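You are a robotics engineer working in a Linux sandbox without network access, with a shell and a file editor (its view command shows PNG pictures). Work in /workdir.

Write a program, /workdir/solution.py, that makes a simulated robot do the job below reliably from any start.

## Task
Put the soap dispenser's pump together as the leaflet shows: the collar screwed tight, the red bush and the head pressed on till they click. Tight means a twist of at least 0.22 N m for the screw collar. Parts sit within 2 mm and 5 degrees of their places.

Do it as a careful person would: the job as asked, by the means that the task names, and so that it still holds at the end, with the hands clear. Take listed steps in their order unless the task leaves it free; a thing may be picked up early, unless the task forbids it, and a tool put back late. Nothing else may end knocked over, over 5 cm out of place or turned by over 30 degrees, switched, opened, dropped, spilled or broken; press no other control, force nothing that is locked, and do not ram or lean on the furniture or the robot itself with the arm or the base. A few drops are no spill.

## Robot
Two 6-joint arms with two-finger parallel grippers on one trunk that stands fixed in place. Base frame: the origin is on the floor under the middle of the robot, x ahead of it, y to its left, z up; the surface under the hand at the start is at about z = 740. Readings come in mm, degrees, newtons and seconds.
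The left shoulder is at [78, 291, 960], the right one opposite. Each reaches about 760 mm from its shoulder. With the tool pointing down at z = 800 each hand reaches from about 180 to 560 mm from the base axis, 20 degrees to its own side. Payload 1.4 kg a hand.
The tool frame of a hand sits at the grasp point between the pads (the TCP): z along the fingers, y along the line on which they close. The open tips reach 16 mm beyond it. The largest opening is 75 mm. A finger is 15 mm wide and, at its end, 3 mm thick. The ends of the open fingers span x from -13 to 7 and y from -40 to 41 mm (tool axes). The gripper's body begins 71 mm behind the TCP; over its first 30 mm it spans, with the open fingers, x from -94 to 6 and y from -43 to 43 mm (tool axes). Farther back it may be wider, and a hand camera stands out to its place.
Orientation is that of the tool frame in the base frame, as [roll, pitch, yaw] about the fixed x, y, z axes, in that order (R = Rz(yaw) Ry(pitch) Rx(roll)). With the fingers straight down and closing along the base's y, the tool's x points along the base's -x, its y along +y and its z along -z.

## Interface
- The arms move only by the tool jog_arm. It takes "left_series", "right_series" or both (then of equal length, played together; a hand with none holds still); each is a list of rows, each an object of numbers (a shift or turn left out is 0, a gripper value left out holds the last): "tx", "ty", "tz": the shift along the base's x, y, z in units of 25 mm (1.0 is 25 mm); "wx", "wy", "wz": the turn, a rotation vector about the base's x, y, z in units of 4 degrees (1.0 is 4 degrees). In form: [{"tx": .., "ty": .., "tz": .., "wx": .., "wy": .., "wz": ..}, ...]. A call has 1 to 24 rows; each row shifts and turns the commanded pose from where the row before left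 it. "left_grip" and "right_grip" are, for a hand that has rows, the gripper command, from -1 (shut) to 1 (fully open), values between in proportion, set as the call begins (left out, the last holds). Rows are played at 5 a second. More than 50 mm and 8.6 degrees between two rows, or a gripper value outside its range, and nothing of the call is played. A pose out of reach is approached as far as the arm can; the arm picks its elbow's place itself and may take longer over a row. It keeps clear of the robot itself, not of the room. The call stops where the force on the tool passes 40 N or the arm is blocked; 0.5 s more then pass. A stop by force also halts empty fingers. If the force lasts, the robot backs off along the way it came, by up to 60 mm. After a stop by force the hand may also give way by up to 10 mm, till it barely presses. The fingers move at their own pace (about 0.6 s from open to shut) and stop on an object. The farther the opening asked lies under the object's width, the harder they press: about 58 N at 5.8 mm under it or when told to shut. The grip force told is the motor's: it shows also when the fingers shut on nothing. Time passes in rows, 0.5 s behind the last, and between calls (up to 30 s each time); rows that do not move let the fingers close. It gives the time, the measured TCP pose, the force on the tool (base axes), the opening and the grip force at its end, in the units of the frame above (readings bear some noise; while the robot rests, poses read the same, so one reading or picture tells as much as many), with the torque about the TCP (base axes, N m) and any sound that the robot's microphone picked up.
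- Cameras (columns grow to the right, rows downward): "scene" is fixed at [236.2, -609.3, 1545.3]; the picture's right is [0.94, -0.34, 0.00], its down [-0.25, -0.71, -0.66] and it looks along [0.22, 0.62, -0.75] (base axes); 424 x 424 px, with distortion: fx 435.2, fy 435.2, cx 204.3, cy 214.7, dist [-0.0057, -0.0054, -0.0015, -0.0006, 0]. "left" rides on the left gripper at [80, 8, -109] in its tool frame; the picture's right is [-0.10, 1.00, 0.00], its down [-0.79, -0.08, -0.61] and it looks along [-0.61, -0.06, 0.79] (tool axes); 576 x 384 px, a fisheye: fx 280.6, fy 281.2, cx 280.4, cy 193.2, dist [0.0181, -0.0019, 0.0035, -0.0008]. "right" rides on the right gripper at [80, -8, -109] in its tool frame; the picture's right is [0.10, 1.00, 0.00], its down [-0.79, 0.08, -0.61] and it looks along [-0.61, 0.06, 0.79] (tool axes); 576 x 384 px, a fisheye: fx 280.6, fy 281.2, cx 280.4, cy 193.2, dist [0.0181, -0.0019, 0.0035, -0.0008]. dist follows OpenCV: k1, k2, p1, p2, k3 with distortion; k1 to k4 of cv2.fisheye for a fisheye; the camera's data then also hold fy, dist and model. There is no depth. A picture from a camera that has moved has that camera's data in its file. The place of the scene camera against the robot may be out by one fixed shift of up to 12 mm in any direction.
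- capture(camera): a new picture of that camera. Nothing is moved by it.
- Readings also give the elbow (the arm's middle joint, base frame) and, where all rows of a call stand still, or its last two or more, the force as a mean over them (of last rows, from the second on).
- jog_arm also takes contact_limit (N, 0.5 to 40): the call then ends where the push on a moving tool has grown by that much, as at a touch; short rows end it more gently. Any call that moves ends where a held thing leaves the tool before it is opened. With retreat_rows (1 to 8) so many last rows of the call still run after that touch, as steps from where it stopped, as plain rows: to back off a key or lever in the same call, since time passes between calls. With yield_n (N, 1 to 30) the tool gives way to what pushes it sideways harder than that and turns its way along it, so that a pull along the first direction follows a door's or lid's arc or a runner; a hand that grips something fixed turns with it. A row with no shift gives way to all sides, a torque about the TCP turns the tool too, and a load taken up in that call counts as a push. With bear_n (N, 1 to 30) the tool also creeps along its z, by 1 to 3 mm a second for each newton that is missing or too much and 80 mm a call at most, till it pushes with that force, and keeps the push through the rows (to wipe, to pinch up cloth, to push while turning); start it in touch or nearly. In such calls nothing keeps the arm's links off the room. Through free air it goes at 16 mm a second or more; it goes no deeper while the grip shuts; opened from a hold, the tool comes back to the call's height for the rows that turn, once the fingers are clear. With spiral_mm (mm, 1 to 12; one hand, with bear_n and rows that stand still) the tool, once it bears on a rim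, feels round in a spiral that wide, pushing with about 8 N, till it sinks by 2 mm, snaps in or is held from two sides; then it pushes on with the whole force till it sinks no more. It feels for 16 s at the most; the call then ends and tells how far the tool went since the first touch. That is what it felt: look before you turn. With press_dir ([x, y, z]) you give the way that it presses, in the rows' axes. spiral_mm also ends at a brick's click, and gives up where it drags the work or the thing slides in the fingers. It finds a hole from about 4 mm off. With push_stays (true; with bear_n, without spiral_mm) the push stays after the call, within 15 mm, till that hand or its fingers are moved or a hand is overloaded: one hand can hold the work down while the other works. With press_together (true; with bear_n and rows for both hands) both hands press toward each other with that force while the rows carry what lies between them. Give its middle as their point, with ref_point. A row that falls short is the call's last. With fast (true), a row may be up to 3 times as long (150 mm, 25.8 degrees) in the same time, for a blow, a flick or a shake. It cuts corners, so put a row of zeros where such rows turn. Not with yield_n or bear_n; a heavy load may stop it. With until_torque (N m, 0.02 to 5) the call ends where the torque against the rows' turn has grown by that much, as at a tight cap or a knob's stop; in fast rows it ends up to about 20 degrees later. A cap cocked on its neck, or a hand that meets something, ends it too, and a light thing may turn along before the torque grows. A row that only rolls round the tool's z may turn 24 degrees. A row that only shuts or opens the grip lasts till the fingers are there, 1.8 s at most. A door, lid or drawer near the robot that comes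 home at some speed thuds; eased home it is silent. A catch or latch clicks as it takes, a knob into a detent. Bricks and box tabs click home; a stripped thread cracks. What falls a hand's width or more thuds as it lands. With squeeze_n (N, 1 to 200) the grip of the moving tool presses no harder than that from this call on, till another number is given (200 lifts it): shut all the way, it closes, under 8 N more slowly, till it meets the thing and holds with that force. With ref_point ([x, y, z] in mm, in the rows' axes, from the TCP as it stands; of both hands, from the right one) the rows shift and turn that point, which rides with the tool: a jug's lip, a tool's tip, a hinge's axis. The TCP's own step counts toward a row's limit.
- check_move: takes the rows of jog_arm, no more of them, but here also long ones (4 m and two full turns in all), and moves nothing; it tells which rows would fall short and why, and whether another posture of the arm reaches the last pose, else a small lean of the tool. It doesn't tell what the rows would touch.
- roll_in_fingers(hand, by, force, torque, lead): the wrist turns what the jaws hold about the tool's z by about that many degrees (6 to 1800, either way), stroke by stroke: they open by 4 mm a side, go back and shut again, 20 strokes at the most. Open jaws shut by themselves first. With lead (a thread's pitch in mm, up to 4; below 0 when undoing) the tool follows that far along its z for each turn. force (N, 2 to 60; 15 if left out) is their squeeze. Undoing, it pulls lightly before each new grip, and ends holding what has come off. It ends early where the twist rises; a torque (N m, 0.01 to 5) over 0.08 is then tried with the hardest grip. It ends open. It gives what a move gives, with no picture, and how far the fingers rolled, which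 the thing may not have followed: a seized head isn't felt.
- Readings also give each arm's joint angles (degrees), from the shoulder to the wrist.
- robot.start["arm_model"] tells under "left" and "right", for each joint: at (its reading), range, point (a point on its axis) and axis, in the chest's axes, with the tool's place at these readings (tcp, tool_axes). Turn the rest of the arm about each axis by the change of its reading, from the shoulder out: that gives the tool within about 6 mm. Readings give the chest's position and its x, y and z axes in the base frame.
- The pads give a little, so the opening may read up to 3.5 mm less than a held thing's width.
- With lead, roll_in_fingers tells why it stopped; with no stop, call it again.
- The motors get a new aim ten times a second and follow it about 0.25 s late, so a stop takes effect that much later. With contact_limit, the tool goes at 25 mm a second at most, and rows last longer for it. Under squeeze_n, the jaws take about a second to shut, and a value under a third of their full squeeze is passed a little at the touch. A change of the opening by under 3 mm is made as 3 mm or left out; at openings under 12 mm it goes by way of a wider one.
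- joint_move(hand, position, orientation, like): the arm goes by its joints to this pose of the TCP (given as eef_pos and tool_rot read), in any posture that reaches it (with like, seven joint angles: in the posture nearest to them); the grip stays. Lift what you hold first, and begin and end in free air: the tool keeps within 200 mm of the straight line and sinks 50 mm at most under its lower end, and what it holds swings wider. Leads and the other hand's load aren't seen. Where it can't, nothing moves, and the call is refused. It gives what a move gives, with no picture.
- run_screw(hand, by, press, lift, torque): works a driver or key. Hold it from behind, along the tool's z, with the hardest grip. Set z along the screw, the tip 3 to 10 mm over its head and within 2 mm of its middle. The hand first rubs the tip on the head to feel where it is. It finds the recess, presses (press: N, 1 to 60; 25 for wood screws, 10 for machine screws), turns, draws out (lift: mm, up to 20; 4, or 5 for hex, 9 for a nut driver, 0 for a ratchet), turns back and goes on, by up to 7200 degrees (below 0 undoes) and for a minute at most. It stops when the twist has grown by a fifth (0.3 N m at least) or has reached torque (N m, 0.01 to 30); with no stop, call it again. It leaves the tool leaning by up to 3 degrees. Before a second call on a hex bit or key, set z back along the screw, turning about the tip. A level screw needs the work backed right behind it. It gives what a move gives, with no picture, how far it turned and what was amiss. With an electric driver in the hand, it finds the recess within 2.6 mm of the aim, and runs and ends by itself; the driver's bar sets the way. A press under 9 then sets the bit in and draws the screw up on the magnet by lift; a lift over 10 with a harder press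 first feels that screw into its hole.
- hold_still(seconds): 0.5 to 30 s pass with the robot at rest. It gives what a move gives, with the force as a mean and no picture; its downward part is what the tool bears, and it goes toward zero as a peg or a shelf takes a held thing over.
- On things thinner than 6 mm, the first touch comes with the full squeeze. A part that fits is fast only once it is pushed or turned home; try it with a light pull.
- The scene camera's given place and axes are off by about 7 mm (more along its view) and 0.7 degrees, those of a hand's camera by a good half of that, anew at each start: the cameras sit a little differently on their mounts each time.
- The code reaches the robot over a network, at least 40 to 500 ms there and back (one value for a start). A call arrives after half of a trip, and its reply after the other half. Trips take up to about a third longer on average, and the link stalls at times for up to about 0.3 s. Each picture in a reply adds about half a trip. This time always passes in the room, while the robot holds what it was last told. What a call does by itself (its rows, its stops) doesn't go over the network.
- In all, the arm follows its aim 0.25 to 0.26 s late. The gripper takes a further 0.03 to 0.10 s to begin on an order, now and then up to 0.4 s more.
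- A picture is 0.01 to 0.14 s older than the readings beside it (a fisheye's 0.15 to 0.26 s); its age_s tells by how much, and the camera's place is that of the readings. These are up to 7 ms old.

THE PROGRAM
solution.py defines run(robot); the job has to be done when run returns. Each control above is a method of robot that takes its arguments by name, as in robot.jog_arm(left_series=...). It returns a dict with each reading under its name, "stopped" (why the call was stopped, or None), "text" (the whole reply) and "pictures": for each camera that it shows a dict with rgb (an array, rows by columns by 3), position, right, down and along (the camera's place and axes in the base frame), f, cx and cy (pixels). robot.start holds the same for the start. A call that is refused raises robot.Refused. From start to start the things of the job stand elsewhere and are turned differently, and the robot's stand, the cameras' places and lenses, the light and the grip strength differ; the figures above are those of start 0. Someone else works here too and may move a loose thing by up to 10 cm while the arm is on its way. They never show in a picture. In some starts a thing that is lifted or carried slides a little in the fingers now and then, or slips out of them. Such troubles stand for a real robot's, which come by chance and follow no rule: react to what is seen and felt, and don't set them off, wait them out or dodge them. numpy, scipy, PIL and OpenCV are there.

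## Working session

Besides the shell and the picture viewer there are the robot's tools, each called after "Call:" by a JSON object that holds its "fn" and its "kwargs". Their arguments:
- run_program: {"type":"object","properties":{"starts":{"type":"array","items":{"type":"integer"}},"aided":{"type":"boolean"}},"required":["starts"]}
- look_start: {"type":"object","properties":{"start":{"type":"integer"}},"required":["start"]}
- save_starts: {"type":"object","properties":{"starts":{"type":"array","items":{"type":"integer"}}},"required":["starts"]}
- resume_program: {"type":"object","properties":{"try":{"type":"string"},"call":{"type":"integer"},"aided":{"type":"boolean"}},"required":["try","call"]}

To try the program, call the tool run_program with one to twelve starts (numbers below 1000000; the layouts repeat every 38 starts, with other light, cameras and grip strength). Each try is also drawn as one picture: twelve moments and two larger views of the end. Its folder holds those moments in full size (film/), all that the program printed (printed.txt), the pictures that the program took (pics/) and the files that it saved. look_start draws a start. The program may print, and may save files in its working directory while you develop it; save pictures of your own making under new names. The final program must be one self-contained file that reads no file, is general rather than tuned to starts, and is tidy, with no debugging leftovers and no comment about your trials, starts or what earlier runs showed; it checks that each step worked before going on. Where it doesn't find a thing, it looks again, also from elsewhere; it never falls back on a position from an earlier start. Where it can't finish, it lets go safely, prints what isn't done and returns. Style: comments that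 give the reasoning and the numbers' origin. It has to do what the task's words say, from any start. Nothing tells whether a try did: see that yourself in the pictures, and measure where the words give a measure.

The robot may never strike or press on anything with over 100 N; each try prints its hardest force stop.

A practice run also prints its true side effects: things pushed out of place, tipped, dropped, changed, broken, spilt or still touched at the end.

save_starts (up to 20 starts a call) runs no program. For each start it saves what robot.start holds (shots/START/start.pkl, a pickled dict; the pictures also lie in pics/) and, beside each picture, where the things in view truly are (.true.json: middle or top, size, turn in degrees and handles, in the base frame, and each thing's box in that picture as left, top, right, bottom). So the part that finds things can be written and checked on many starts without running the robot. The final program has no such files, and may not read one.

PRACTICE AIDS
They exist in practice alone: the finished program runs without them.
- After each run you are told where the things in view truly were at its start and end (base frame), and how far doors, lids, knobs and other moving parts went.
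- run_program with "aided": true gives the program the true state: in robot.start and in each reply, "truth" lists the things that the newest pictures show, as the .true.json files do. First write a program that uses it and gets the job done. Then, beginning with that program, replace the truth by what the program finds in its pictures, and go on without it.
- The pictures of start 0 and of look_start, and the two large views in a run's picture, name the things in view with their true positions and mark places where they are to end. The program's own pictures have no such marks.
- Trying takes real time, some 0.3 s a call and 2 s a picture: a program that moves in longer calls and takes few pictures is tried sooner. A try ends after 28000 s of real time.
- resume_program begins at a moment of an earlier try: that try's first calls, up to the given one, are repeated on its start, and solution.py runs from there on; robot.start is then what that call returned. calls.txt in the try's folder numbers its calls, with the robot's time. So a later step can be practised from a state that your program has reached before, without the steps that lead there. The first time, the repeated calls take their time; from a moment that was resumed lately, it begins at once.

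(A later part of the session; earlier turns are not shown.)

```bash
cd /workdir && cat src/d_view.py src/e_belief.py
```

```text
# ======================================================================================
# Pictures, and fitting a known shape to one.
# ======================================================================================

# Colours as the hand cameras see them beside the grey table: hue, its play, and the least
# saturation; for the pale and dark ones, the range of brightness (the table has 100).
HUES = {'crimson': (1, 4, 0.55), 'orange': (10.5, 4, 0.55), 'wood': (33, 5, 0.35),
        'yellow': (45.5, 4.5, 0.35), 'teal': (184, 14, 0.22), 'blue': (223, 12, 0.4)}
GREYS = {'green': (30, 300), 'white': (50, 300), 'grey': (25, 70), 'black': (1, 48)}


def ramp(x, zero, one):
    return np.clip((x - zero) / (one - zero), 0, 1)


def disc(size):
    return cv2.getStructuringElement(cv2.MORPH_ELLIPSE, (size, size))


class View:
    """A hand camera's picture, scaled so that the grey table reads 100 in every channel."""

    def __init__(self, picture, table_grey):
        self.rgb = (picture['rgb'] * (100 / np.asarray(table_grey))).astype(np.float32)
        self.focal = np.array([picture['f'], picture['fy']])
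        self.centre = np.array([picture['cx'], picture['cy']])
        self.bend = np.r_[np.asarray(picture['dist'])[::-1], 1]
        self.soft = cv2.GaussianBlur(self.rgb, (0, 0), 0.8)
        self.light = self.rgb.mean(2)
        self.chroma = self.rgb @ np.exp(2j * np.pi * np.arange(3) / 3) / (self.light + 8)
        self.maps = {}

    def pixel(self, points):
        off = norm(points[..., :2]) + 1e-9
        theta = np.arctan2(off, points[..., 2])
        scale = theta * np.polyval(self.bend, theta ** 2) / off
        return self.centre + self.focal * points[..., :2] * scale[..., None]

    def ray(self, pixels):
        m = (np.asarray(pixels, float) - self.centre) / self.focal
        theta = bent = norm(m) + 1e-9
        for _ in range(5):
            theta = bent / np.polyval(self.bend, theta ** 2)
        return np.concatenate([m * (np.sin(theta) / bent)[..., None], np.cos(theta)[..., None]], -1)

    def shows(self, pixels, border=4):
        """Inside the frame and the lens's circle."""
        size = np.array(self.rgb.shape[1::-1])
        return (((pixels > border) & (pixels < size - 1 - border)).all(-1)
                & (norm(pixels - self.centre) < 285 - border))

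    def wires(self):
        """The spring mirrors its surroundings and has no colour of its own.  This gives a view
        that is bright wherever the picture is full of lines under five pixels wide."""
        if 'wires' not in self.maps:
            light = np.log(self.soft.mean(2) + 25)
            thin = cv2.morphologyEx(light, cv2.MORPH_CLOSE, disc(5)) - cv2.morphologyEx(light, cv2.MORPH_OPEN, disc(5))
            busy = cv2.GaussianBlur(cv2.morphologyEx(ramp(thin, 0.02, 0.07), cv2.MORPH_CLOSE, disc(7)), (0, 0), 1.0)
            view = self.maps['wires'] = copy.copy(self)
            view.rgb = view.soft = np.dstack([40 * busy] * 3)
            view.maps = {'steel': busy, 'wires': view}
        return self.maps['wires']

    def likeness(self, colour):
        """For each pixel, 0 to 1: how well it matches a colour, in light or in shade."""
        if colour not in self.maps:
            strength = np.abs(self.chroma)
            if colour in HUES:
                hue, play, least = HUES[colour]
                turned = self.chroma * np.exp(-1j * np.radians(hue))
                like = (ramp(turned.real, 0.55 * least, least)
                        * ramp(np.abs(np.angle(turned, deg=True)), 1.7 * play, play))
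            else:
                # Warm and cool light shift greys along the hue of 38 degrees; green lies across that.
                green = (self.chroma * np.exp(-1j * np.radians(128))).real
                dark, bright = GREYS[colour]
                like = (ramp(self.light, 0.7 * dark, dark) * ramp(self.light, 1.3 * bright, bright)
                        * ramp(strength, 0.35, 0.22)
                        * (ramp(green, 0.03, 0.07) if colour == 'green' else ramp(green, 0.1, 0.06)))
            self.maps[colour] = like.astype(np.float32)
        return self.maps[colour]


def sample(image, pixels, how=cv2.INTER_LINEAR):
    return cv2.remap(image, pixels.astype(np.float32), None, how, borderMode=cv2.BORDER_REPLICATE)


def on_rim(rows):
    return norm(rows[:, OUTWARD]) > 0


class Outline:
    """The points of a body's outline that a view shows, about `spacing` pixels apart.
    T is the body's pose and `others` lists (solids, pose), all in the camera's frame.
    `trusted` picks the rows of the outline to use."""

    def __init__(self, view, solids, T, others=(), spacing=2.0, trusted=None):
        eye = inverse(T)[:3, 3]
        parts = [solid.outline(eye) for solid in solids]
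        rows = np.vstack(parts)
        colours = np.repeat([solid.colour for solid in solids], [len(part) for part in parts])
        P = carry(T, rows[:, PLACE])
        length = rows[:, LENGTH] * norm(np.cross(rows[:, ALONG] @ T[:3, :3].T, unit(P)))
        covered = np.cumsum(length / norm(P) * view.focal[0] * (1 if trusted is None else trusted(rows)))
        self.spacing = max(spacing, covered[-1] * spacing / 1200)       # long outlines are thinned
        keep = np.diff((covered / self.spacing).astype(int), prepend=0) > 0
        keep[keep] = ~hidden(P[keep], np.zeros(3), [(solids, T)])
        self.whole = keep.sum()
        keep[keep] = view.shows(view.pixel(P[keep])) & ~hidden(P[keep], np.zeros(3), others)
        self.view, self.rows, self.colours = view, rows[keep], colours[keep]
        self.on_rim = on_rim(self.rows)
        self.count = keep.sum()

    def project(self, T):
        """Pixels, their normals (out of the body), and how a nudge of T moves them that way."""
        view, local, R = self.view, self.rows[:, PLACE], T[:3, :3]
        P = carry(T, local)
        pixels = view.pixel(P)
        J = np.stack([view.pixel(P + 1e-3 * axis) - pixels for axis in R.T], -1) * 1e3
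        along = unit(np.einsum('nij,nj->ni', J, self.rows[:, ALONG]))
        normals = along[:, ::-1] * [1, -1]
        outward = np.einsum('nij,nj->ni', J, self.rows[:, OUTWARD])
        normals *= np.where(np.sum(normals * outward, 1) < 0, -1, 1)[:, None]
        by_shift = np.einsum('ni,nij->nj', normals, J)
        return pixels, normals, np.c_[by_shift, np.radians(np.cross(local, by_shift))]

    def likeness(self, pixels):
        """How well the pixels (one row per point) match the colour of each point's solid."""
        out = np.zeros(pixels.shape[:2], np.float32)
        for colour in set(self.colours):
            mine = self.colours == colour
            out[mine] = sample(self.view.likeness(colour), pixels[mine])
        return out

    def edges(self, pixels, normals, reach):
        """Edges in the picture across each point: their offsets, and how much each looks like ours."""
        t = np.arange(-reach - 2, reach + 2.1, 0.5)
        line = pixels[:, None] + normals[:, None] * t[:, None]
        aside = (normals[:, ::-1] * [-1, 1])[:, None]
        rgb = sum(sample(self.view.rgb, line + k * aside, cv2.INTER_CUBIC) for k in (-1, 0, 1)) / 3
        step = norm(rgb[:, 2:] - rgb[:, :-2])
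        before, here, after = step[:, 2:-4], step[:, 3:-3], step[:, 4:-2]
        offsets = t[4:-4] + 0.25 * np.clip((before - after) / np.minimum(before - 2 * here + after, -1e-6), -1, 1)
        like = self.likeness(line)
        colour = np.where(self.on_rim[:, None], like[:, :-8], np.minimum(like[:, :-8], like[:, 8:]))
        # Grain gives steps of up to 4 per pixel; a step of 8 counts half.
        worth = ((here >= before) & (here > after)) * here ** 2 / (here ** 2 + 8 ** 2)
        return offsets, worth * (0.1 + 0.9 * colour)

    def search(self, T, reach):
        """The shift in the picture, within `reach` pixels, that lays the outline best on edges."""
        pixels, normals, _ = self.project(T)
        stride = 1 if reach < 14 else 2
        t = np.arange(-(reach // stride), reach // stride + 1) * stride
        shifts = np.stack(np.meshgrid(t, t), -1).reshape(-1, 2)
        at, n = pixels[:, None] + shifts, normals[:, None]
        aside = n[..., ::-1] * [-1, 1]
        soft = self.view.soft
        across = norm(sample(soft, at + 1.2 * n) - sample(soft, at - 1.2 * n))
        along = norm(sample(soft, at + 1.2 * aside) - sample(soft, at - 1.2 * aside))
        score = np.maximum(across - along, 0) / (across + 12) * (0.1 + 0.9 * self.likeness(at - 2 * n))
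        score = score.mean(0) * (1 - 0.15 * (norm(shifts) / reach) ** 2)
        return shifts[score.argmax()]


class Fit:
    """A body's pose in a view, from a guess with covariance `doubt` (in the body's own axes).

    It holds the pose T; what the picture alone says of the nudge from the guess (`info`, `pull`,
    as Belief.learn takes them); the `count` of outline points in sight; the `share` of them that
    lie on an edge; and the `surprise`, in standard deviations, of the pose found."""

    # Blur and shading move all edges of a body alike, which no number of points averages out:
    # by about this many pixels sideways, downward and out of the body.
    COMMON = np.array([0.15, 0.15, 0.5])
    # The spring's outline is lost in any clutter behind it, and the pale bottle's on the table.
    USUAL = {'steel': 0.5, 'green': 0.85}

    def __init__(self, view, solids, guess, doubt, others=(), trusted=None):
        self.T, self.share, self.count, self.surprise = guess, 0.0, 0, np.inf
        prior = np.linalg.inv(doubt)
        coarse = 1
        if solids[0].colour == 'steel':
            view, trusted, coarse = view.wires(), on_rim, 2.5
        outline = Outline(view, solids, guess, others, 4.0, trusted)
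        if outline.count < 4:
            return
        _, normals, J = outline.project(guess)
        play = np.sqrt(np.sum(J @ doubt * J, 1).max())
        if play > 1.2:
            shift = outline.search(guess, int(min(3 * play + 1, 40)))
            left = np.linalg.inv(J.T @ J + prior)
            self.T = nudge(guess, left @ J.T @ (normals @ shift))
            bend = J - normals @ np.linalg.lstsq(normals, J, rcond=None)[0]
            play = np.sqrt(np.sum(bend @ doubt * bend, 1).mean())
        start = np.clip(1.5 * play, 1.2, 5)
        # Each point is drawn to the edges near it; `blur` says how near, and shrinks.
        for k, blur in enumerate([*np.geomspace(start, 0.7, 3 + int(2 * start)), 0.7, 0.7]):
            if k % 3 == 0:
                outline = Outline(view, solids, self.T, others, 2.0, trusted)
                if outline.count < 8:
                    return
            pixels, normals, J = outline.project(self.T)
            offsets, worth = outline.edges(pixels, normals, int(2 * blur + 2))
            worth = worth * np.exp(-0.5 * (offsets / blur) ** 2)
            total = worth.sum(1)
            self.found = total / (total + 0.15)
            misses = np.sum(worth * offsets, 1) / (total + 1e-9) + J @ gap(guess, self.T)
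            A = np.c_[J, normals, outline.on_rim]
            weighed = A.T * self.found / (0.5 * coarse) ** 2
            H, g = weighed @ A, weighed @ misses
            drop = H[:6, 6:] @ np.linalg.inv(H[6:, 6:] + np.diag((self.COMMON * coarse) ** -2))
            self.info, self.pull = H[:6, :6] - drop @ H[6:, :6], g[:6] - drop @ g[6:]
            step = np.linalg.solve(self.info + prior, self.pull)
            self.T = nudge(guess, step)
        self.outline, self.count = outline, outline.count
        self.share = np.average(self.found > 0.5, weights=0.2 + outline.on_rim) / self.USUAL.get(solids[0].colour, 1)
        self.surprise = np.sqrt(step @ prior @ step)


# ======================================================================================
# The arms' build, and the belief about where everything truly is.
# ======================================================================================

TABLE = 740.0
SIDES = ('left', 'right')
SHOULDERS = {'left': (60, 300, 960), 'right': (60, -300, 960)}
# From robot.start['arm_model']: for each joint the offset that leads to it, its axis and its
# built-in bend.  The joints are base, shoulder, elbow, wrist pitch, wrist yaw and roll.
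LINKS = [((0, 0, 0), 2, 0), ((20, 0, 0), 1, 0), ((0, 0, 264), 1, -13.76),
         ((0, 0, 252.24), 1, 13.76), ((0, 0, 74), 0, 0), ((0, 0, 0), 2, 0)]
TOOL = pose((44, 0, 166.3))
# The joints' ranges, less a few degrees; the elbow is also kept off its straight position.
RANGES = np.array([(-140, 140), (-80, 110), (28, 168), (-84, 84), (-84, 84), (-113, 113)])
MOUNTS = {'left': pose((80, 8, -109), turn((-28.50, -31.35, 91.73))),
          'right': pose((80, -8, -109), turn((-30.61, -27.72, 81.03)))}
# Half the slack between each motor and its link, measured with the hand cameras.
SLACK = np.array([0.11, 0.025, 0.0, 0.03, 0.085, 0.03])


def links(q):
    """The frames behind the six joints and the tool's frame, from the arm's base.  q may be a stack."""
    T, frames = np.eye(4), []
    for j, (offset, axis, bend) in enumerate(LINKS):
        a, u, v = np.radians(q[..., j] + bend), (axis + 1) % 3, (axis + 2) % 3
        step = np.zeros(q.shape[:-1] + (4, 4)) + pose(offset)
        step[..., u, u] = step[..., v, v] = np.cos(a)
        step[..., v, u], step[..., u, v] = np.sin(a), -np.sin(a)
        T = T @ step
        frames.append(T)
    return np.stack(frames + [T @ TOOL], -3)


def joints_for(T):
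    """The joint angles for tool poses given from the arm's base; NaN where out of reach."""
    R = T[..., :3, :3]
    x, y, z = np.moveaxis(T[..., :3, 3] - R @ TOOL[:3, 3], -1, 0)
    base = np.arctan2(y, x)
    c, s = np.cos(base)[..., None], np.sin(base)[..., None]
    ahead, aside = c * R[..., 0, :] + s * R[..., 1, :], c * R[..., 1, :] - s * R[..., 0, :]
    dip = np.arctan2(ahead[..., 2], R[..., 2, 2]) % (2 * np.pi)
    upper, fore, wrist = (LINKS[j][0][2] for j in (2, 3, 4))
    r, z = np.hypot(x, y) - LINKS[1][0][0] - wrist * np.sin(dip), z - wrist * np.cos(dip)
    cosine = (r * r + z * z - upper ** 2 - fore ** 2) / (2 * upper * fore)
    elbow = np.arccos(np.where(np.abs(cosine) < 1, cosine, np.nan))
    shoulder = np.arctan2(r, z) - np.arctan2(fore * np.sin(elbow), upper + fore * np.cos(elbow))
    q = [base, shoulder, elbow, dip - shoulder - elbow, -np.arcsin(np.clip(aside[..., 2], -1, 1)),
         np.arctan2(aside[..., 0], aside[..., 1])]
    return np.degrees(np.stack(q, -1)) - [bend for _, _, bend in LINKS]


def adjoint(T):
    """Turns a nudge of the frame T into the same motion as a nudge of the frame T is given in."""
    A = np.kron(np.eye(2), T[:3, :3])
    A[:3, 3:] = np.radians(np.cross(T[:3, 3], T[:3, :3].T).T)
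    return A


def joint_levers(q):
    """The nudge of the tool for one degree of each joint."""
    frames = links(q)
    back = inverse(frames[6])
    return np.array([adjoint(back @ frames[j])[:, 3 + LINKS[j][1]] for j in range(6)]).T


def error_terms(q):
    """How an arm's 16 joint errors add to its motors' angles: six fixed offsets, the droop of the
    four loaded joints (as the sine of their link's lean), and six that wander as the arm moves."""
    lean = np.radians(np.cumsum(q[..., 1:4], -1))
    A = np.zeros(q.shape + (16,)) + np.c_[np.eye(6), np.zeros((6, 4)), np.eye(6)]
    A[..., [1, 2, 3], [6, 7, 8]] = np.sin(lean)
    A[..., 4, 9] = -np.sin(np.radians(q[..., 4])) * np.cos(lean[..., 2])
    return A


def spread(*deviations):
    return np.diag(np.square(np.array(deviations, float)))


class Known:
    """A pose T, and by J how it is nudged by an error in each number of the belief."""

    def __init__(self, T, J):
        self.T, self.J = T, J

    def __matmul__(self, other):
        if isinstance(other, Known):
            return Known(self.T @ other.T, adjoint(inverse(other.T)) @ self.J + other.J)
        return Known(self.T @ other, adjoint(inverse(other)) @ self.J)

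    def seen_from(self, other):
        return Known(inverse(other.T), -adjoint(other.T) @ other.J) @ self


class Belief:
    """One Kalman filter over the arms' errors, the cameras' mounts and the things' poses.

    The readings are several millimetres and degrees off, and the parts fit within one; so every
    picture is used to learn the arms along with the things.  A thing's pose is kept in the frame
    that it moves with: the room's, a hand's or another thing's."""

    WANDER = np.array([0.07, 0.05, 0.05, 0.08, 0.08, 0.08])     # what the model leaves unexplained

    def __init__(self, things):
        names = [side + what for side in SIDES for what in (' base', ' mount', ' joints')] + list(things)
        ends = np.cumsum([16 if name.endswith('joints') else 6 for name in names])
        self.slots = {name: slice(a, b) for name, a, b in zip(names, np.r_[0, ends], ends)}
        self.cov = np.zeros((ends[-1], ends[-1]))
        self.values, self.frames, self.shapes = {}, {}, dict(things)
        self.motors, self.slack = {}, {side: np.zeros(6) for side in SIDES}
        # The deviations are those of the arms and mounts from one setting-up to the next.
        for side in SIDES:
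            self.put(side + ' base', pose(SHOULDERS[side]), spread(8, 5, 4, 0.4, 0.9, 0.4))
            self.put(side + ' mount', MOUNTS[side], spread(2.5, 2.5, 5, 0.35, 0.35, 0.35))
            slot = self.slots[side + ' joints']
            self.values[side + ' joints'] = np.r_[np.zeros(6), 0.2, 0.1, 0.3, 0.3, np.zeros(6)]
            self.cov[slot, slot] = spread(0.8, 0.8, 0.8, 2.5, 2.5, 2.5, 0.4, 0.4, 0.4, 0.4, *self.WANDER)

    def fixed(self, T):
        return Known(T, np.zeros((6, len(self.cov))))

    def own(self, name):
        return Known(self.values[name], np.eye(len(self.cov))[self.slots[name]])

    def put(self, name, known, noise, frame='room'):
        """Sets a pose (plain or Known) within a frame, with added noise in its own axes."""
        known, slot = known if isinstance(known, Known) else self.fixed(known), self.slots[name]
        across = known.J @ self.cov
        within = across @ known.J.T + noise
        self.cov[slot], self.cov[:, slot] = across, across.T
        self.cov[slot, slot] = within
        self.values[name], self.frames[name] = known.T, frame

    def attach(self, name, frame, noise):
        self.put(name, self.where(name).seen_from(self.where(frame)), noise, frame)

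    def loosen(self, name, noise):
        self.cov[self.slots[name], self.slots[name]] += noise

    def forget(self, name):
        self.values.pop(name, None)
        self.frames.pop(name, None)

    def true_joints(self, side, q):
        return q + error_terms(q) @ self.values[side + ' joints']

    def where(self, name):
        """The Known pose in the room of a thing, or of a hand's tool."""
        if name == 'room':
            return self.fixed(np.eye(4))
        if name not in SIDES:
            return self.where(self.frames[name]) @ self.own(name)
        q = self.true_joints(name, self.motors[name]) + self.slack[name]
        arm = self.fixed(links(q)[6])
        arm.J[:, self.slots[name + ' joints']] = joint_levers(q) @ error_terms(self.motors[name])
        return self.own(name + ' base') @ arm

    def at(self, name):
        """The same as a plain pose."""
        if name == 'room':
            return np.eye(4)
        if name not in SIDES:
            return self.at(self.frames[name]) @ self.values[name]
        return self.values[name + ' base'] @ links(self.true_joints(name, self.motors[name]) + self.slack[name])[6]

    def camera(self, side):
        return self.where(side) @ self.own(side + ' mount')

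    def doubt(self, known):
        return known.J @ self.cov @ known.J.T

    def learn(self, known, info, pull):
        """Takes in a measured nudge of a Known pose, as its information and information * nudge."""
        gain = self.cov @ known.J.T @ np.linalg.inv(np.eye(6) + info @ self.doubt(known))
        step = gain @ pull
        self.cov = self.cov - gain @ info @ known.J @ self.cov
        self.cov = (self.cov + self.cov.T) / 2
        for name, value in self.values.items():
            mine = step[self.slots[name]]
            self.values[name] = nudge(value, mine) if value.ndim == 2 else value + mine

    def move(self, side, q):
        """Takes in the motors' new angles.  The links trail them by the slack."""
        change = q - self.motors.get(side, q)
        slack = np.clip(self.slack[side] - change, -SLACK, SLACK)
        self.shake(side, 1 - np.exp(-norm(change) / 25), 0.3 * np.abs(slack - self.slack[side]))
        self.motors[side], self.slack[side] = q, slack

    def shake(self, side, share, extra=0.0):
        """Forgets a share of the arm's wandering errors."""
        end = self.slots[side + ' joints'].stop
        slot, kept = slice(end - 6, end), 1 - share
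        self.values[side + ' joints'][-6:] *= kept
        self.cov[slot] *= kept
        self.cov[:, slot] *= kept
        self.cov[slot, slot] += np.diag((1 - kept ** 2) * self.WANDER ** 2 + extra ** 2)
```

```bash
cd /workdir && cat src/f_arm.py src/g_room.py src/h_eyes.py
```

```text
# ======================================================================================
# Moving an arm.
# ======================================================================================

class Trouble(Exception):
    """A step didn't work; the text says how."""


# Friction stops each motor this far short of its aim, give or take SCATTER (degrees).
DEAD_BAND = np.array([0.19, 0.48, 0.40, 0.28, 0.31, 0.25])
SCATTER = 0.13
STIFFNESS = np.array([80, 80, 80, 10, 10, 10])      # N m a radian, from pressing on the table
OPEN = 75.0


def between(A, B, share):
    """The pose part of the way from A to B, on a straight line."""
    return nudge(A, share * gap(A, B))


def ramp_to(a, b, pace, turning=6.5):
    """Even steps from one posture to another: `pace` mm and `turning` degrees of the tool at most."""
    tools = links(a + (b - a) * np.linspace(0, 1, 5)[:, None])[:, 6]
    steps = np.array([gap(A, B) for A, B in zip(tools, tools[1:])])
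    count = int(4 * max(norm(steps[:, :3]).max() / pace, norm(steps[:, 3:]).max() / turning, np.abs(b - a).max() / 40)) + 1
    return a + (b - a) * np.arange(1, count + 1)[:, None] / count


class Arm:
    """Moves are planned in the motors' angles and handed over as rows of tool steps, so that each
    joint's dead band can be made up for by itself."""

    def __init__(self, side, robot, belief):
        self.side, self.robot, self.belief = side, robot, belief
        self.other, self.load, self.grey = None, None, None
        self.note(robot.start)
        self.aim = self.q.copy()        # where the motors were last told to go
        self.bias = np.zeros(6)         # the aim, less the reading, at which a motor doesn't push

    @property
    def q(self):
        return self.belief.motors[self.side]

    @property
    def tool(self):
        return self.belief.at(self.side)

    def note(self, reply):
        """Takes the readings of a reply.  The joint angles are rounded to 0.1 degree, which is
        0.7 mm at the tool, so they are refined by the tool's and the elbow's readings."""
        side, mirror = self.side, 1 if self.side == 'right' else -1
        a = reply[side + '_joint angles']
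        rough = np.array([mirror * a[0], a[1], a[3], a[4], mirror * (a[5] - 90), mirror * a[6]])
        roll, pitch, yaw = reply[side + '_tool_rot']
        read = pose(np.subtract(reply[side + '_eef_pos'], SHOULDERS[side]),
                    turn(yaw * EZ) @ turn(pitch * EY) @ turn(roll * EX))
        elbow = np.subtract(reply[side + '_elbow'], SHOULDERS[side])

        def misses(step):
            frames = links(rough + step)
            off = gap(read, frames[6])
            return np.r_[step / 0.04, off[:3] / 0.1, off[3:] / 0.04, (frames[2, :3, 3] - elbow) / 0.1]

        self.belief.move(side, rough - np.linalg.lstsq(slopes(misses, 6), misses(np.zeros(6)), rcond=None)[0])
        self.opening = reply[side + '_grip_width']
        self.force = np.array(reply.get(side + '_mean force', reply[side + '_wrist_force']))
        self.reply = reply

    def motors_for(self, T):
        """The motors' angles that truly put the tool at T (or a stack); NaN where none do."""
        true = joints_for(inverse(self.belief.values[self.side + ' base']) @ T)
        q = true
        for _ in range(2):
            q = q + true - self.belief.true_joints(self.side, q)
        return np.where(((q > RANGES[:, 0]) & (q < RANGES[:, 1])).all(-1, keepdims=True), q, np.nan)

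    def frames(self, q):
        return self.belief.values[self.side + ' base'] @ links(self.belief.true_joints(self.side, q))

    def play(self, aims, opening=None, **options):
        """Sends the motors through the aims, one a row.  Returns why it stopped short, or None."""
        if opening is not None:
            options[self.side + '_grip'] = float(np.clip(2 * opening / OPEN - 1, -1, 1))
        aims = [q for a, b in zip([self.aim, *aims], aims) for q in ramp_to(a, b, 44, 7.5)]
        for first in range(0, len(aims), 24):
            batch = np.array([self.aim, *aims[first:first + 24]])
            tools = links(batch)[:, 6]
            steps = [np.r_[(B - A)[:3, 3] / 25, turn_vector(B[:3, :3] @ A[:3, :3].T) / 4]
                     for A, B in zip(tools, tools[1:])]
            rows = [dict(zip(('tx', 'ty', 'tz', 'wx', 'wy', 'wz'), step.tolist())) for step in steps]
            self.note(self.robot.jog_arm(**{self.side + '_series': rows}, **options))
            self.aim = batch[-1]
            # After a stop, or a row that fell short, the robot's own aim is about where the arm is.
            if self.reply['stopped']:
                self.aim = self.q + self.bias
                return self.reply['stopped']
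        return None

    def strain_for(self, q, push, twist=0.0):
        """How far beyond the postures q the motors must aim to push the load straight down with
        `push` N, and to twist it clockwise with `twist` N m.  Aiming lower would not do: the
        wrist is so much softer than the arm that the hand would swerve."""
        point = self.belief.values[self.load][:3, 3] if self.load else 15 * EZ
        levers = adjoint(pose(-point)) @ joint_levers(q)
        down = -self.frames(q)[6, 2, :3]
        return np.degrees((np.degrees(push * down @ levers[:3]) / 1000 + twist * down @ levers[3:]) / STIFFNESS)

    def follow(self, path, pace=30.0, free=True, push=0.0, **options):
        """Goes through motor angles, `pace` mm a row at most, leading each joint by its dead band.
        In `free` air, what is left of the way teaches the bias."""
        aims = []
        for a, b in zip([self.q, *path], path):
            way = np.clip((b - a) / 0.1, -1, 1)
            aims += [q + self.bias + way * DEAD_BAND + (push and self.strain_for(q, push)) for q in ramp_to(a, b, pace)]
        stopped = self.play(aims + aims[-1:], **options)
        if free and not stopped:
            short = path[-1] - self.q
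            if np.abs(short).max() > 2.5:
                log('SHORT', self.side, path[-1], self.q, self.other.q, self.reply['text'][-400:])
                self.aim = self.q + self.bias
                return 'fell short'
            self.bias += 0.3 * short * (np.abs(b - a) > 0.3)
        return stopped

    def straight(self, goal, start=None):
        """Motor angles along the straight line to the tool pose `goal`."""
        start = self.tool if start is None else start
        step = gap(start, goal)
        count = int(max(norm(step[:3]) / 10, norm(step[3:]) / 5)) + 1
        return self.motors_for(np.array([between(start, goal, k / count) for k in range(1, count + 1)]))

    def line(self, goal, pace=15.0, **options):
        path = self.straight(goal)
        if np.isnan(path).any():
            raise Trouble('a straight move leaves the reach of the arm')
        return self.follow(path, pace, **options)

    def step_joints(self, change):
        """A small move of some joints, while the others rest in the middle of their dead bands."""
        way, start = np.sign(change), self.q
        change = change + (way * SLACK + self.belief.slack[self.side]) * (way != 0)
        aim = start + change + self.bias + way * DEAD_BAND
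        self.play([(self.aim + aim) / 2, aim])
        self.bias += 0.35 * np.clip(start + change - self.q, -0.5, 0.5)

    def settle(self, goal, tip, across=0.4, along=1.0, tilt=1.0, axis=EZ, tries=10):
        """Brings the tool's point `tip` to where it is in the pose `goal`, within tolerances across
        and along an axis of the room.  Every joint that moves adds its scatter, so each step
        takes the few joints that promise the least error.  Returns whether it got there."""
        to_axis = swing(axis, EZ)
        for attempt in range(tries + 1):
            T = self.tool
            into = to_axis @ T[:3, :3]
            weigh = np.diag(1 / np.array([across, across, along, tilt, tilt, 5 * tilt]))
            weigh = weigh @ np.kron(np.eye(2), into) @ adjoint(pose(-tip))
            miss = weigh @ gap(T, goal)
            if max(norm(miss[:2]), abs(miss[2]), norm(miss[3:])) < 1:
                return True
            if attempt == tries:
                return False
            levers, best = weigh @ joint_levers(self.q), (np.inf, None)
            for chosen in (np.arange(1, 64)[:, None] >> np.arange(6)) % 2 > 0:
                A, change = levers[:, chosen], np.zeros(6)
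                change[chosen] = np.linalg.solve(A.T @ A + 1e-3 * np.eye(chosen.sum()), A.T @ miss)
                # Scatter counts half: an unlucky step can be taken again.
                cost = norm(miss - levers @ change) ** 2 + 0.5 * SCATTER ** 2 * np.sum(A * A)
                best = min(best, (cost, change), key=lambda option: option[0])
            self.step_joints(best[1])

    def fingers(self, opening, squeeze=None):
        options = {} if squeeze is None else {'squeeze_n': squeeze}
        self.play([self.aim] * (1 if squeeze is None else 6), opening, **options)

    def photo(self):
        picture = self.robot.capture(camera=self.side)['pictures'][self.side]
        return View(picture, self.grey)


# ======================================================================================
# Keeping clear: the arms as balls, against the things as the belief has them.
# ======================================================================================

STAND = [box('grey', (-200, 165), (-380, 380), (0, 905), 200)] + [
    cup('grey', 75, 0, 895, 1020, (x, y, 0)) for x, y, _ in SHOULDERS.values()]
FAR = 40.0          # clearances are told up to this


def finger_balls(opening):
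    """Balls (x, y, z, radius) that fill the two fingers, in the tool's frame."""
    balls = []
    for z in (14.5, 12, 9, 5, 0, -6, -13, -22, -33, -46):
        radius = np.interp(z, (-58, -13, 16), (11, 3.1, 1.3))
        near, far = np.interp(z, (-58, 16), (9.5, 7)) - radius, np.interp(z, (-58, 16), (-68, -5.5)) + radius
        y = opening / 2 + radius + np.interp(z, (-58, 16), (2, 0))
        for x in np.linspace(near, far, int((near - far) / max(2 * radius, 4)) + 2):
            balls += [(x, y, z, radius), (x, -y, z, radius)]
    return np.array(balls)


def arm_balls(side, opening):
    """Balls round an arm, by link.  Those far from the fingertips are made larger, as a small
    turn of the hand moves them more."""
    reach = max(26, opening / 2 + 5)
    body = [(x, y, -76, 27) for x in (-76, -44, -10) for y in np.linspace(-reach, reach, 4)]
    motor = [(-44, 0, -110, 42), (-44, 0, -140, 42)]
    camera = [(x, MOUNTS[side][1, 3], -111, radius) for x, radius in ((82, 24), (55, 15), (30, 15), (5, 15))]
    return {1: np.array([(0, 0, z, 50) for z in (150, 210)]),
            2: np.array([(0, 0, z, 48) for z in (0, 65, 130, 190, 252)]),
            4: np.array([(0, 0, 0, 48)]),
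            6: np.vstack([finger_balls(opening), body, motor, camera])}


def load_balls(name):
    """Balls round a carried thing, in its own frame."""
    balls = []
    for solid in SHAPES[name]:
        if isinstance(solid, Round):
            ends = min(solid.radius / 2, (solid.high - solid.low) / 2)
            heights = np.linspace(solid.low + ends, solid.high - ends, int((solid.high - solid.low) / 10) + 2)
            balls += [(0, 0, z, solid.radius) for z in heights]
        else:
            balls += [(*corner, 3) for corner in solid.corners]
    return np.array(balls)


def placed_balls(arm, q, opening, with_load):
    """Centres (posture, ball, xyz) and radii of an arm's balls for a stack of postures."""
    frames, sets = arm.frames(q), arm_balls(arm.side, opening)
    if with_load and arm.load:
        balls = load_balls(arm.load)
        sets[6] = np.vstack([sets[6], np.c_[carry(arm.belief.values[arm.load], balls[:, :3]), balls[:, 3]]])
    centres = [np.einsum('nij,mj->nmi', frames[:, k, :3, :3], balls[:, :3]) + frames[:, k, None, :3, 3]
               for k, balls in sets.items()]
    return np.concatenate(centres, 1), np.concatenate([balls[:, 3] for balls in sets.values()])


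def ball_clearance(centres, radii, bodies):
    """The least distance, for each row of balls, to the bodies [(solids, pose)]."""
    out = np.full(centres.shape[:2], FAR)
    radii = np.broadcast_to(radii, out.shape)
    for solids, T in bodies:
        back = inverse(T)
        for solid in solids:
            near = norm(centres - carry(T, solid.middle)) < solid.extent + radii + FAR
            if near.any():
                out[near] = np.minimum(out[near], solid.distance(carry(back, centres[near])) - radii[near])
    return out.min(1)


def standing(belief, skip=()):
    """The things that aren't in a hand, as (solids, pose)."""
    return [(SHAPES[name], belief.at(name)) for name in SHAPES
            if name in belief.values and name not in skip and belief.frames[name] not in SIDES]


def clearance(arm, q, opening=None, skip=(), with_load=False, mind_other=True):
    """How far the arm stays from everything, in each of a stack of postures (-FAR if NaN)."""
    out, real = np.full(len(q), -FAR), ~np.isnan(q).any(1)
    if real.any():
        centres, radii = placed_balls(arm, q[real], arm.opening if opening is None else opening, with_load)
        least = np.minimum((centres[..., 2] - radii).min(1) - TABLE,
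                           ball_clearance(centres, radii, standing(arm.belief, skip) + [(STAND, np.eye(4))]))
        out[real] = np.minimum(least, apart(centres, radii, arm.other, arm.other.q[None]) if mind_other else FAR)
    return out


def apart(centres, radii, other, q):
    """The least distance of each row of balls to the other arm in the postures q."""
    theirs, sizes = placed_balls(other, q, other.opening, True)
    # Of the fingers' many small balls, every third will do at this distance.
    mine, used = (radii > 12) | (np.arange(len(radii)) % 3 == 0), (sizes > 12) | (np.arange(len(sizes)) % 3 == 0)
    gaps = cdist(centres[:, mine].reshape(-1, 3), theirs[:, used].reshape(-1, 3)) - np.tile(sizes[used], len(q))
    return (gaps.min(1).reshape(len(centres), -1) - radii[mine]).min(1) - 6


def route(arm, goal, room=14.0):
    """Postures that take the arm and its load to the posture `goal`, `room` mm clear of everything
    (less close to either end, if it begins or ends in a tight place).  None if there is no way."""
    start = arm.q
    ends = clearance(arm, np.array([start, goal]), with_load=True)
    tips = arm.frames(np.array([start, goal]))[:, 6, :3, 3]

    def free(a, b):
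        q = a + (b - a) * np.linspace(0, 1, int(np.abs(b - a).max() / 1.5) + 2)[:, None]
        away = norm(arm.frames(q)[:, 6, None, :3, 3] - tips)
        return (clearance(arm, q, with_load=True) >= np.minimum(room, (ends - 1 + 0.1 * away).min(1))).all()

    def raised(q, shoulder, elbow=0.0):
        return np.clip(q + [0, -shoulder, elbow, shoulder - elbow, 0, 0], *RANGES.T)

    if free(start, goal):
        return [goal]
    lifts = [(7, 0), (14, 0), (14, 10), (22, 0), (25, 20), (32, 10), (40, 30)]
    ups = [q for q in (raised(start, *lift) for lift in lifts) if free(start, q)] + [start]
    downs = [q for q in (raised(goal, *lift) for lift in lifts) if free(q, goal)] + [goal]
    pairs = sorted(((a, b) for a in ups for b in downs), key=lambda p: norm(p[0] - start) + norm(p[1] - goal))
    for a, b in pairs[1:]:
        if free(a, b):
            return [a, b, goal]
    for via in np.random.default_rng(0).normal(HOME[arm.side], (25, 12, 15, 20, 20, 25), (60, 6)):
        via = np.clip(via, *RANGES.T)
        if clearance(arm, via[None], with_load=True)[0] > room:
            a = next((q for q in ups if free(q, via)), None)
            b = next((q for q in downs if a is not None and free(via, q)), None)
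            if b is not None:
                return [a, via, b, goal]
    return None


def hand_turn(heading, pitch):
    """The hand with its fingers down, then swung forward by `pitch`, seen to face `heading`."""
    return turn(heading * EZ) @ turn(-pitch * EY) @ np.diag([-1.0, 1, -1])


# Where an arm waits: above its own side of the table, clear of the middle.
HOME = {side: joints_for(pose((250, 40 * sign, 60), hand_turn(0, 15))) for side, sign in zip(SIDES, (1, -1))}


def travel(arm, goal, pace=35.0):
    path = route(arm, goal)
    if path is None:
        raise Trouble('no free way for the %s arm' % arm.side)
    stopped = arm.follow(path, pace)
    if stopped:
        raise Trouble('the %s arm stopped: %s' % (arm.side, stopped))


# ======================================================================================
# Looking: pictures go into the belief.
# ======================================================================================

FIT_SLACK = spread(0.15, 0.15, 0.15, 0.2, 0.2, 0.2)


def sight_blockers(arm, camera, skip=()):
    """Everything that may stand in the way of a camera at this pose, in its frame."""
    belief, back = arm.belief, inverse(camera)
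    things = [(belief.shapes[name], belief.at(name)) for name in SHAPES if name in belief.values and name not in skip]
    return [(solids, back @ T) for solids, T in things + [(gripper(arm.other.opening), arm.other.tool)]] + [
        (gripper(arm.opening), inverse(belief.values[arm.side + ' mount']))]


def learn_mount(arm, view):
    """The fingers' outline tells how the camera sits on the hand.  Only their ends are alike."""
    belief = arm.belief
    seen = belief.fixed(np.eye(4)).seen_from(belief.own(arm.side + ' mount'))
    fit = Fit(view, gripper(arm.opening), seen.T, belief.doubt(seen) + FIT_SLACK,
              trusted=lambda rows: (rows[:, 2] > -44) & on_rim(rows) & (np.abs(rows[:, 2] + 12.9) > 0.01))
    if fit.share > 0.6:
        belief.learn(seen, fit.info / 2, fit.pull / 2)
    return fit


def fit_thing(arm, view, name, noise=0.0):
    belief = arm.belief
    camera = belief.camera(arm.side)
    seen = belief.where(name).seen_from(camera)
    blockers = sight_blockers(arm, camera.T, [name])
    return seen, Fit(view, belief.shapes[name], seen.T, belief.doubt(seen) + FIT_SLACK + noise, blockers)


def shift_noise(belief, name):
    """How far a thing may have shifted unnoticed: in the fingers, on the bottle or over the table."""
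    frame, middle = belief.frames[name], pose(SHAPES[name][0].middle)
    if frame != 'room':
        return adjoint(middle) @ (spread(4, 4, 4, 9, 9, 9) if frame in SIDES else spread(1, 1, 3, 3, 3, 9)) @ adjoint(middle).T
    A = adjoint(middle @ pose(R=belief.at(name)[:3, :3].T))
    return A @ spread(6, 6, 0.2, 0.3, 0.3, 5) @ A.T


def look(arm, names, view=None, steady=()):
    """Takes a picture and learns from each of the named things that is found about where the belief
    has it.  Returns name: True (found), False (in sight, but not there) or None (out of sight)."""
    view, found, belief = view or arm.photo(), {}, arm.belief
    for name in names:
        seen, fit = fit_thing(arm, view, name)
        if name not in steady and fit.count >= 15 and (fit.share < 0.75 or fit.surprise > 4):
            noise = shift_noise(belief, name)
            _, wider = fit_thing(arm, view, name, noise)
            if wider.share > max(0.65, fit.share + (0.08 if fit.surprise < 4 else -0.05)):
                belief.loosen(name, noise)
                fit = wider
        found[name] = None if fit.count < 15 else bool(fit.share > 0.6 and fit.surprise < 4)
        if found[name]:
            belief.learn(seen, fit.info, fit.pull)
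    return found


def table_grey(picture):
    """The table's colour in this camera: the commonest near-grey where the table should be."""
    view = View(picture, (100, 100, 100))
    camera = pose(picture['position'], np.c_[picture['right'], picture['down'], picture['along']])
    spots = np.array([(x, y, TABLE) for x in range(220, 640, 8) for y in range(-450, 450, 8)])
    pixels = view.pixel(carry(inverse(camera), spots))
    # The gripper fills the lower middle of the picture.
    pixels = pixels[view.shows(pixels) & (pixels[:, 1] < 150 + 0.4 * np.abs(pixels[:, 0] - 280))]
    colours = sample(view.rgb, pixels[None])[0] + 1
    grey = np.median(colours, 0)
    for _ in range(3):
        ratio = np.log(colours / grey)
        grey = np.median(colours[(np.ptp(ratio, axis=1) < 0.12) & (np.abs(ratio.mean(1)) < 0.4)], 0)
    return grey


def vantage(arm, points, headings, best_heading, avoid=None, distances=(150, 180, 220), dips=(15, 25, 35)):
    """A posture from which the arm's camera sees all the points past its own fingers.  `headings`
    and `dips` are directions of sight to choose from; `avoid` holds postures of the other arm."""
    middle, mount = np.mean(points, 0), arm.belief.values[arm.side + ' mount']
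    options = np.array([(h, dip, d, aside, pitch) for h in headings for dip in dips for d in distances
                        for aside in (-40, -25, 0, 25, 40) for pitch in range(50 - dip, 90 - dip, 10)], float)
    turns = {key: hand_turn(*key) for key in {(h + aside, pitch) for h, _, _, aside, pitch in options}}
    tools = np.tile(np.eye(4), (len(options), 1, 1))
    tools[:, :3, :3] = [turns[h + aside, pitch] for h, _, _, aside, pitch in options]
    h, dip = np.radians(options[:, :2].T)
    sight = np.c_[np.cos(h) * np.cos(dip), np.sin(h) * np.cos(dip), -np.sin(dip)]
    tools[:, :3, 3] = middle - options[:, 2:3] * sight - tools[:, :3, :3] @ mount[:3, 3]
    q = arm.motors_for(tools)
    cost = (options[:, 2] / 10 + np.abs(options[:, 0] - best_heading) / 5 + np.abs(options[:, 1] - np.median(dips)) / 5
            + np.abs(options[:, 3]) / 25 + np.abs(q[:, 4]) / 40)
    hand = [(gripper(arm.opening), np.eye(4))]
    for k in np.argsort(cost)[:np.isfinite(cost).sum()]:
        local = carry(inverse(tools[k]), points)
        seen = unit(carry(inverse(mount), local))
        # The picture spans 39 degrees up and down and 57 to the sides.
        if (np.abs(seen[:, :2]) > (0.75, 0.56)).any() or hidden(local, mount[:3, 3], hand).any():
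            continue
        if clearance(arm, q[k:k + 1], mind_other=avoid is None)[0] < 16:
            continue
        if avoid is None or apart(*placed_balls(arm, q[k:k + 1], arm.opening, False), arm.other, avoid)[0] > 22:
            return q[k]
    return None
```

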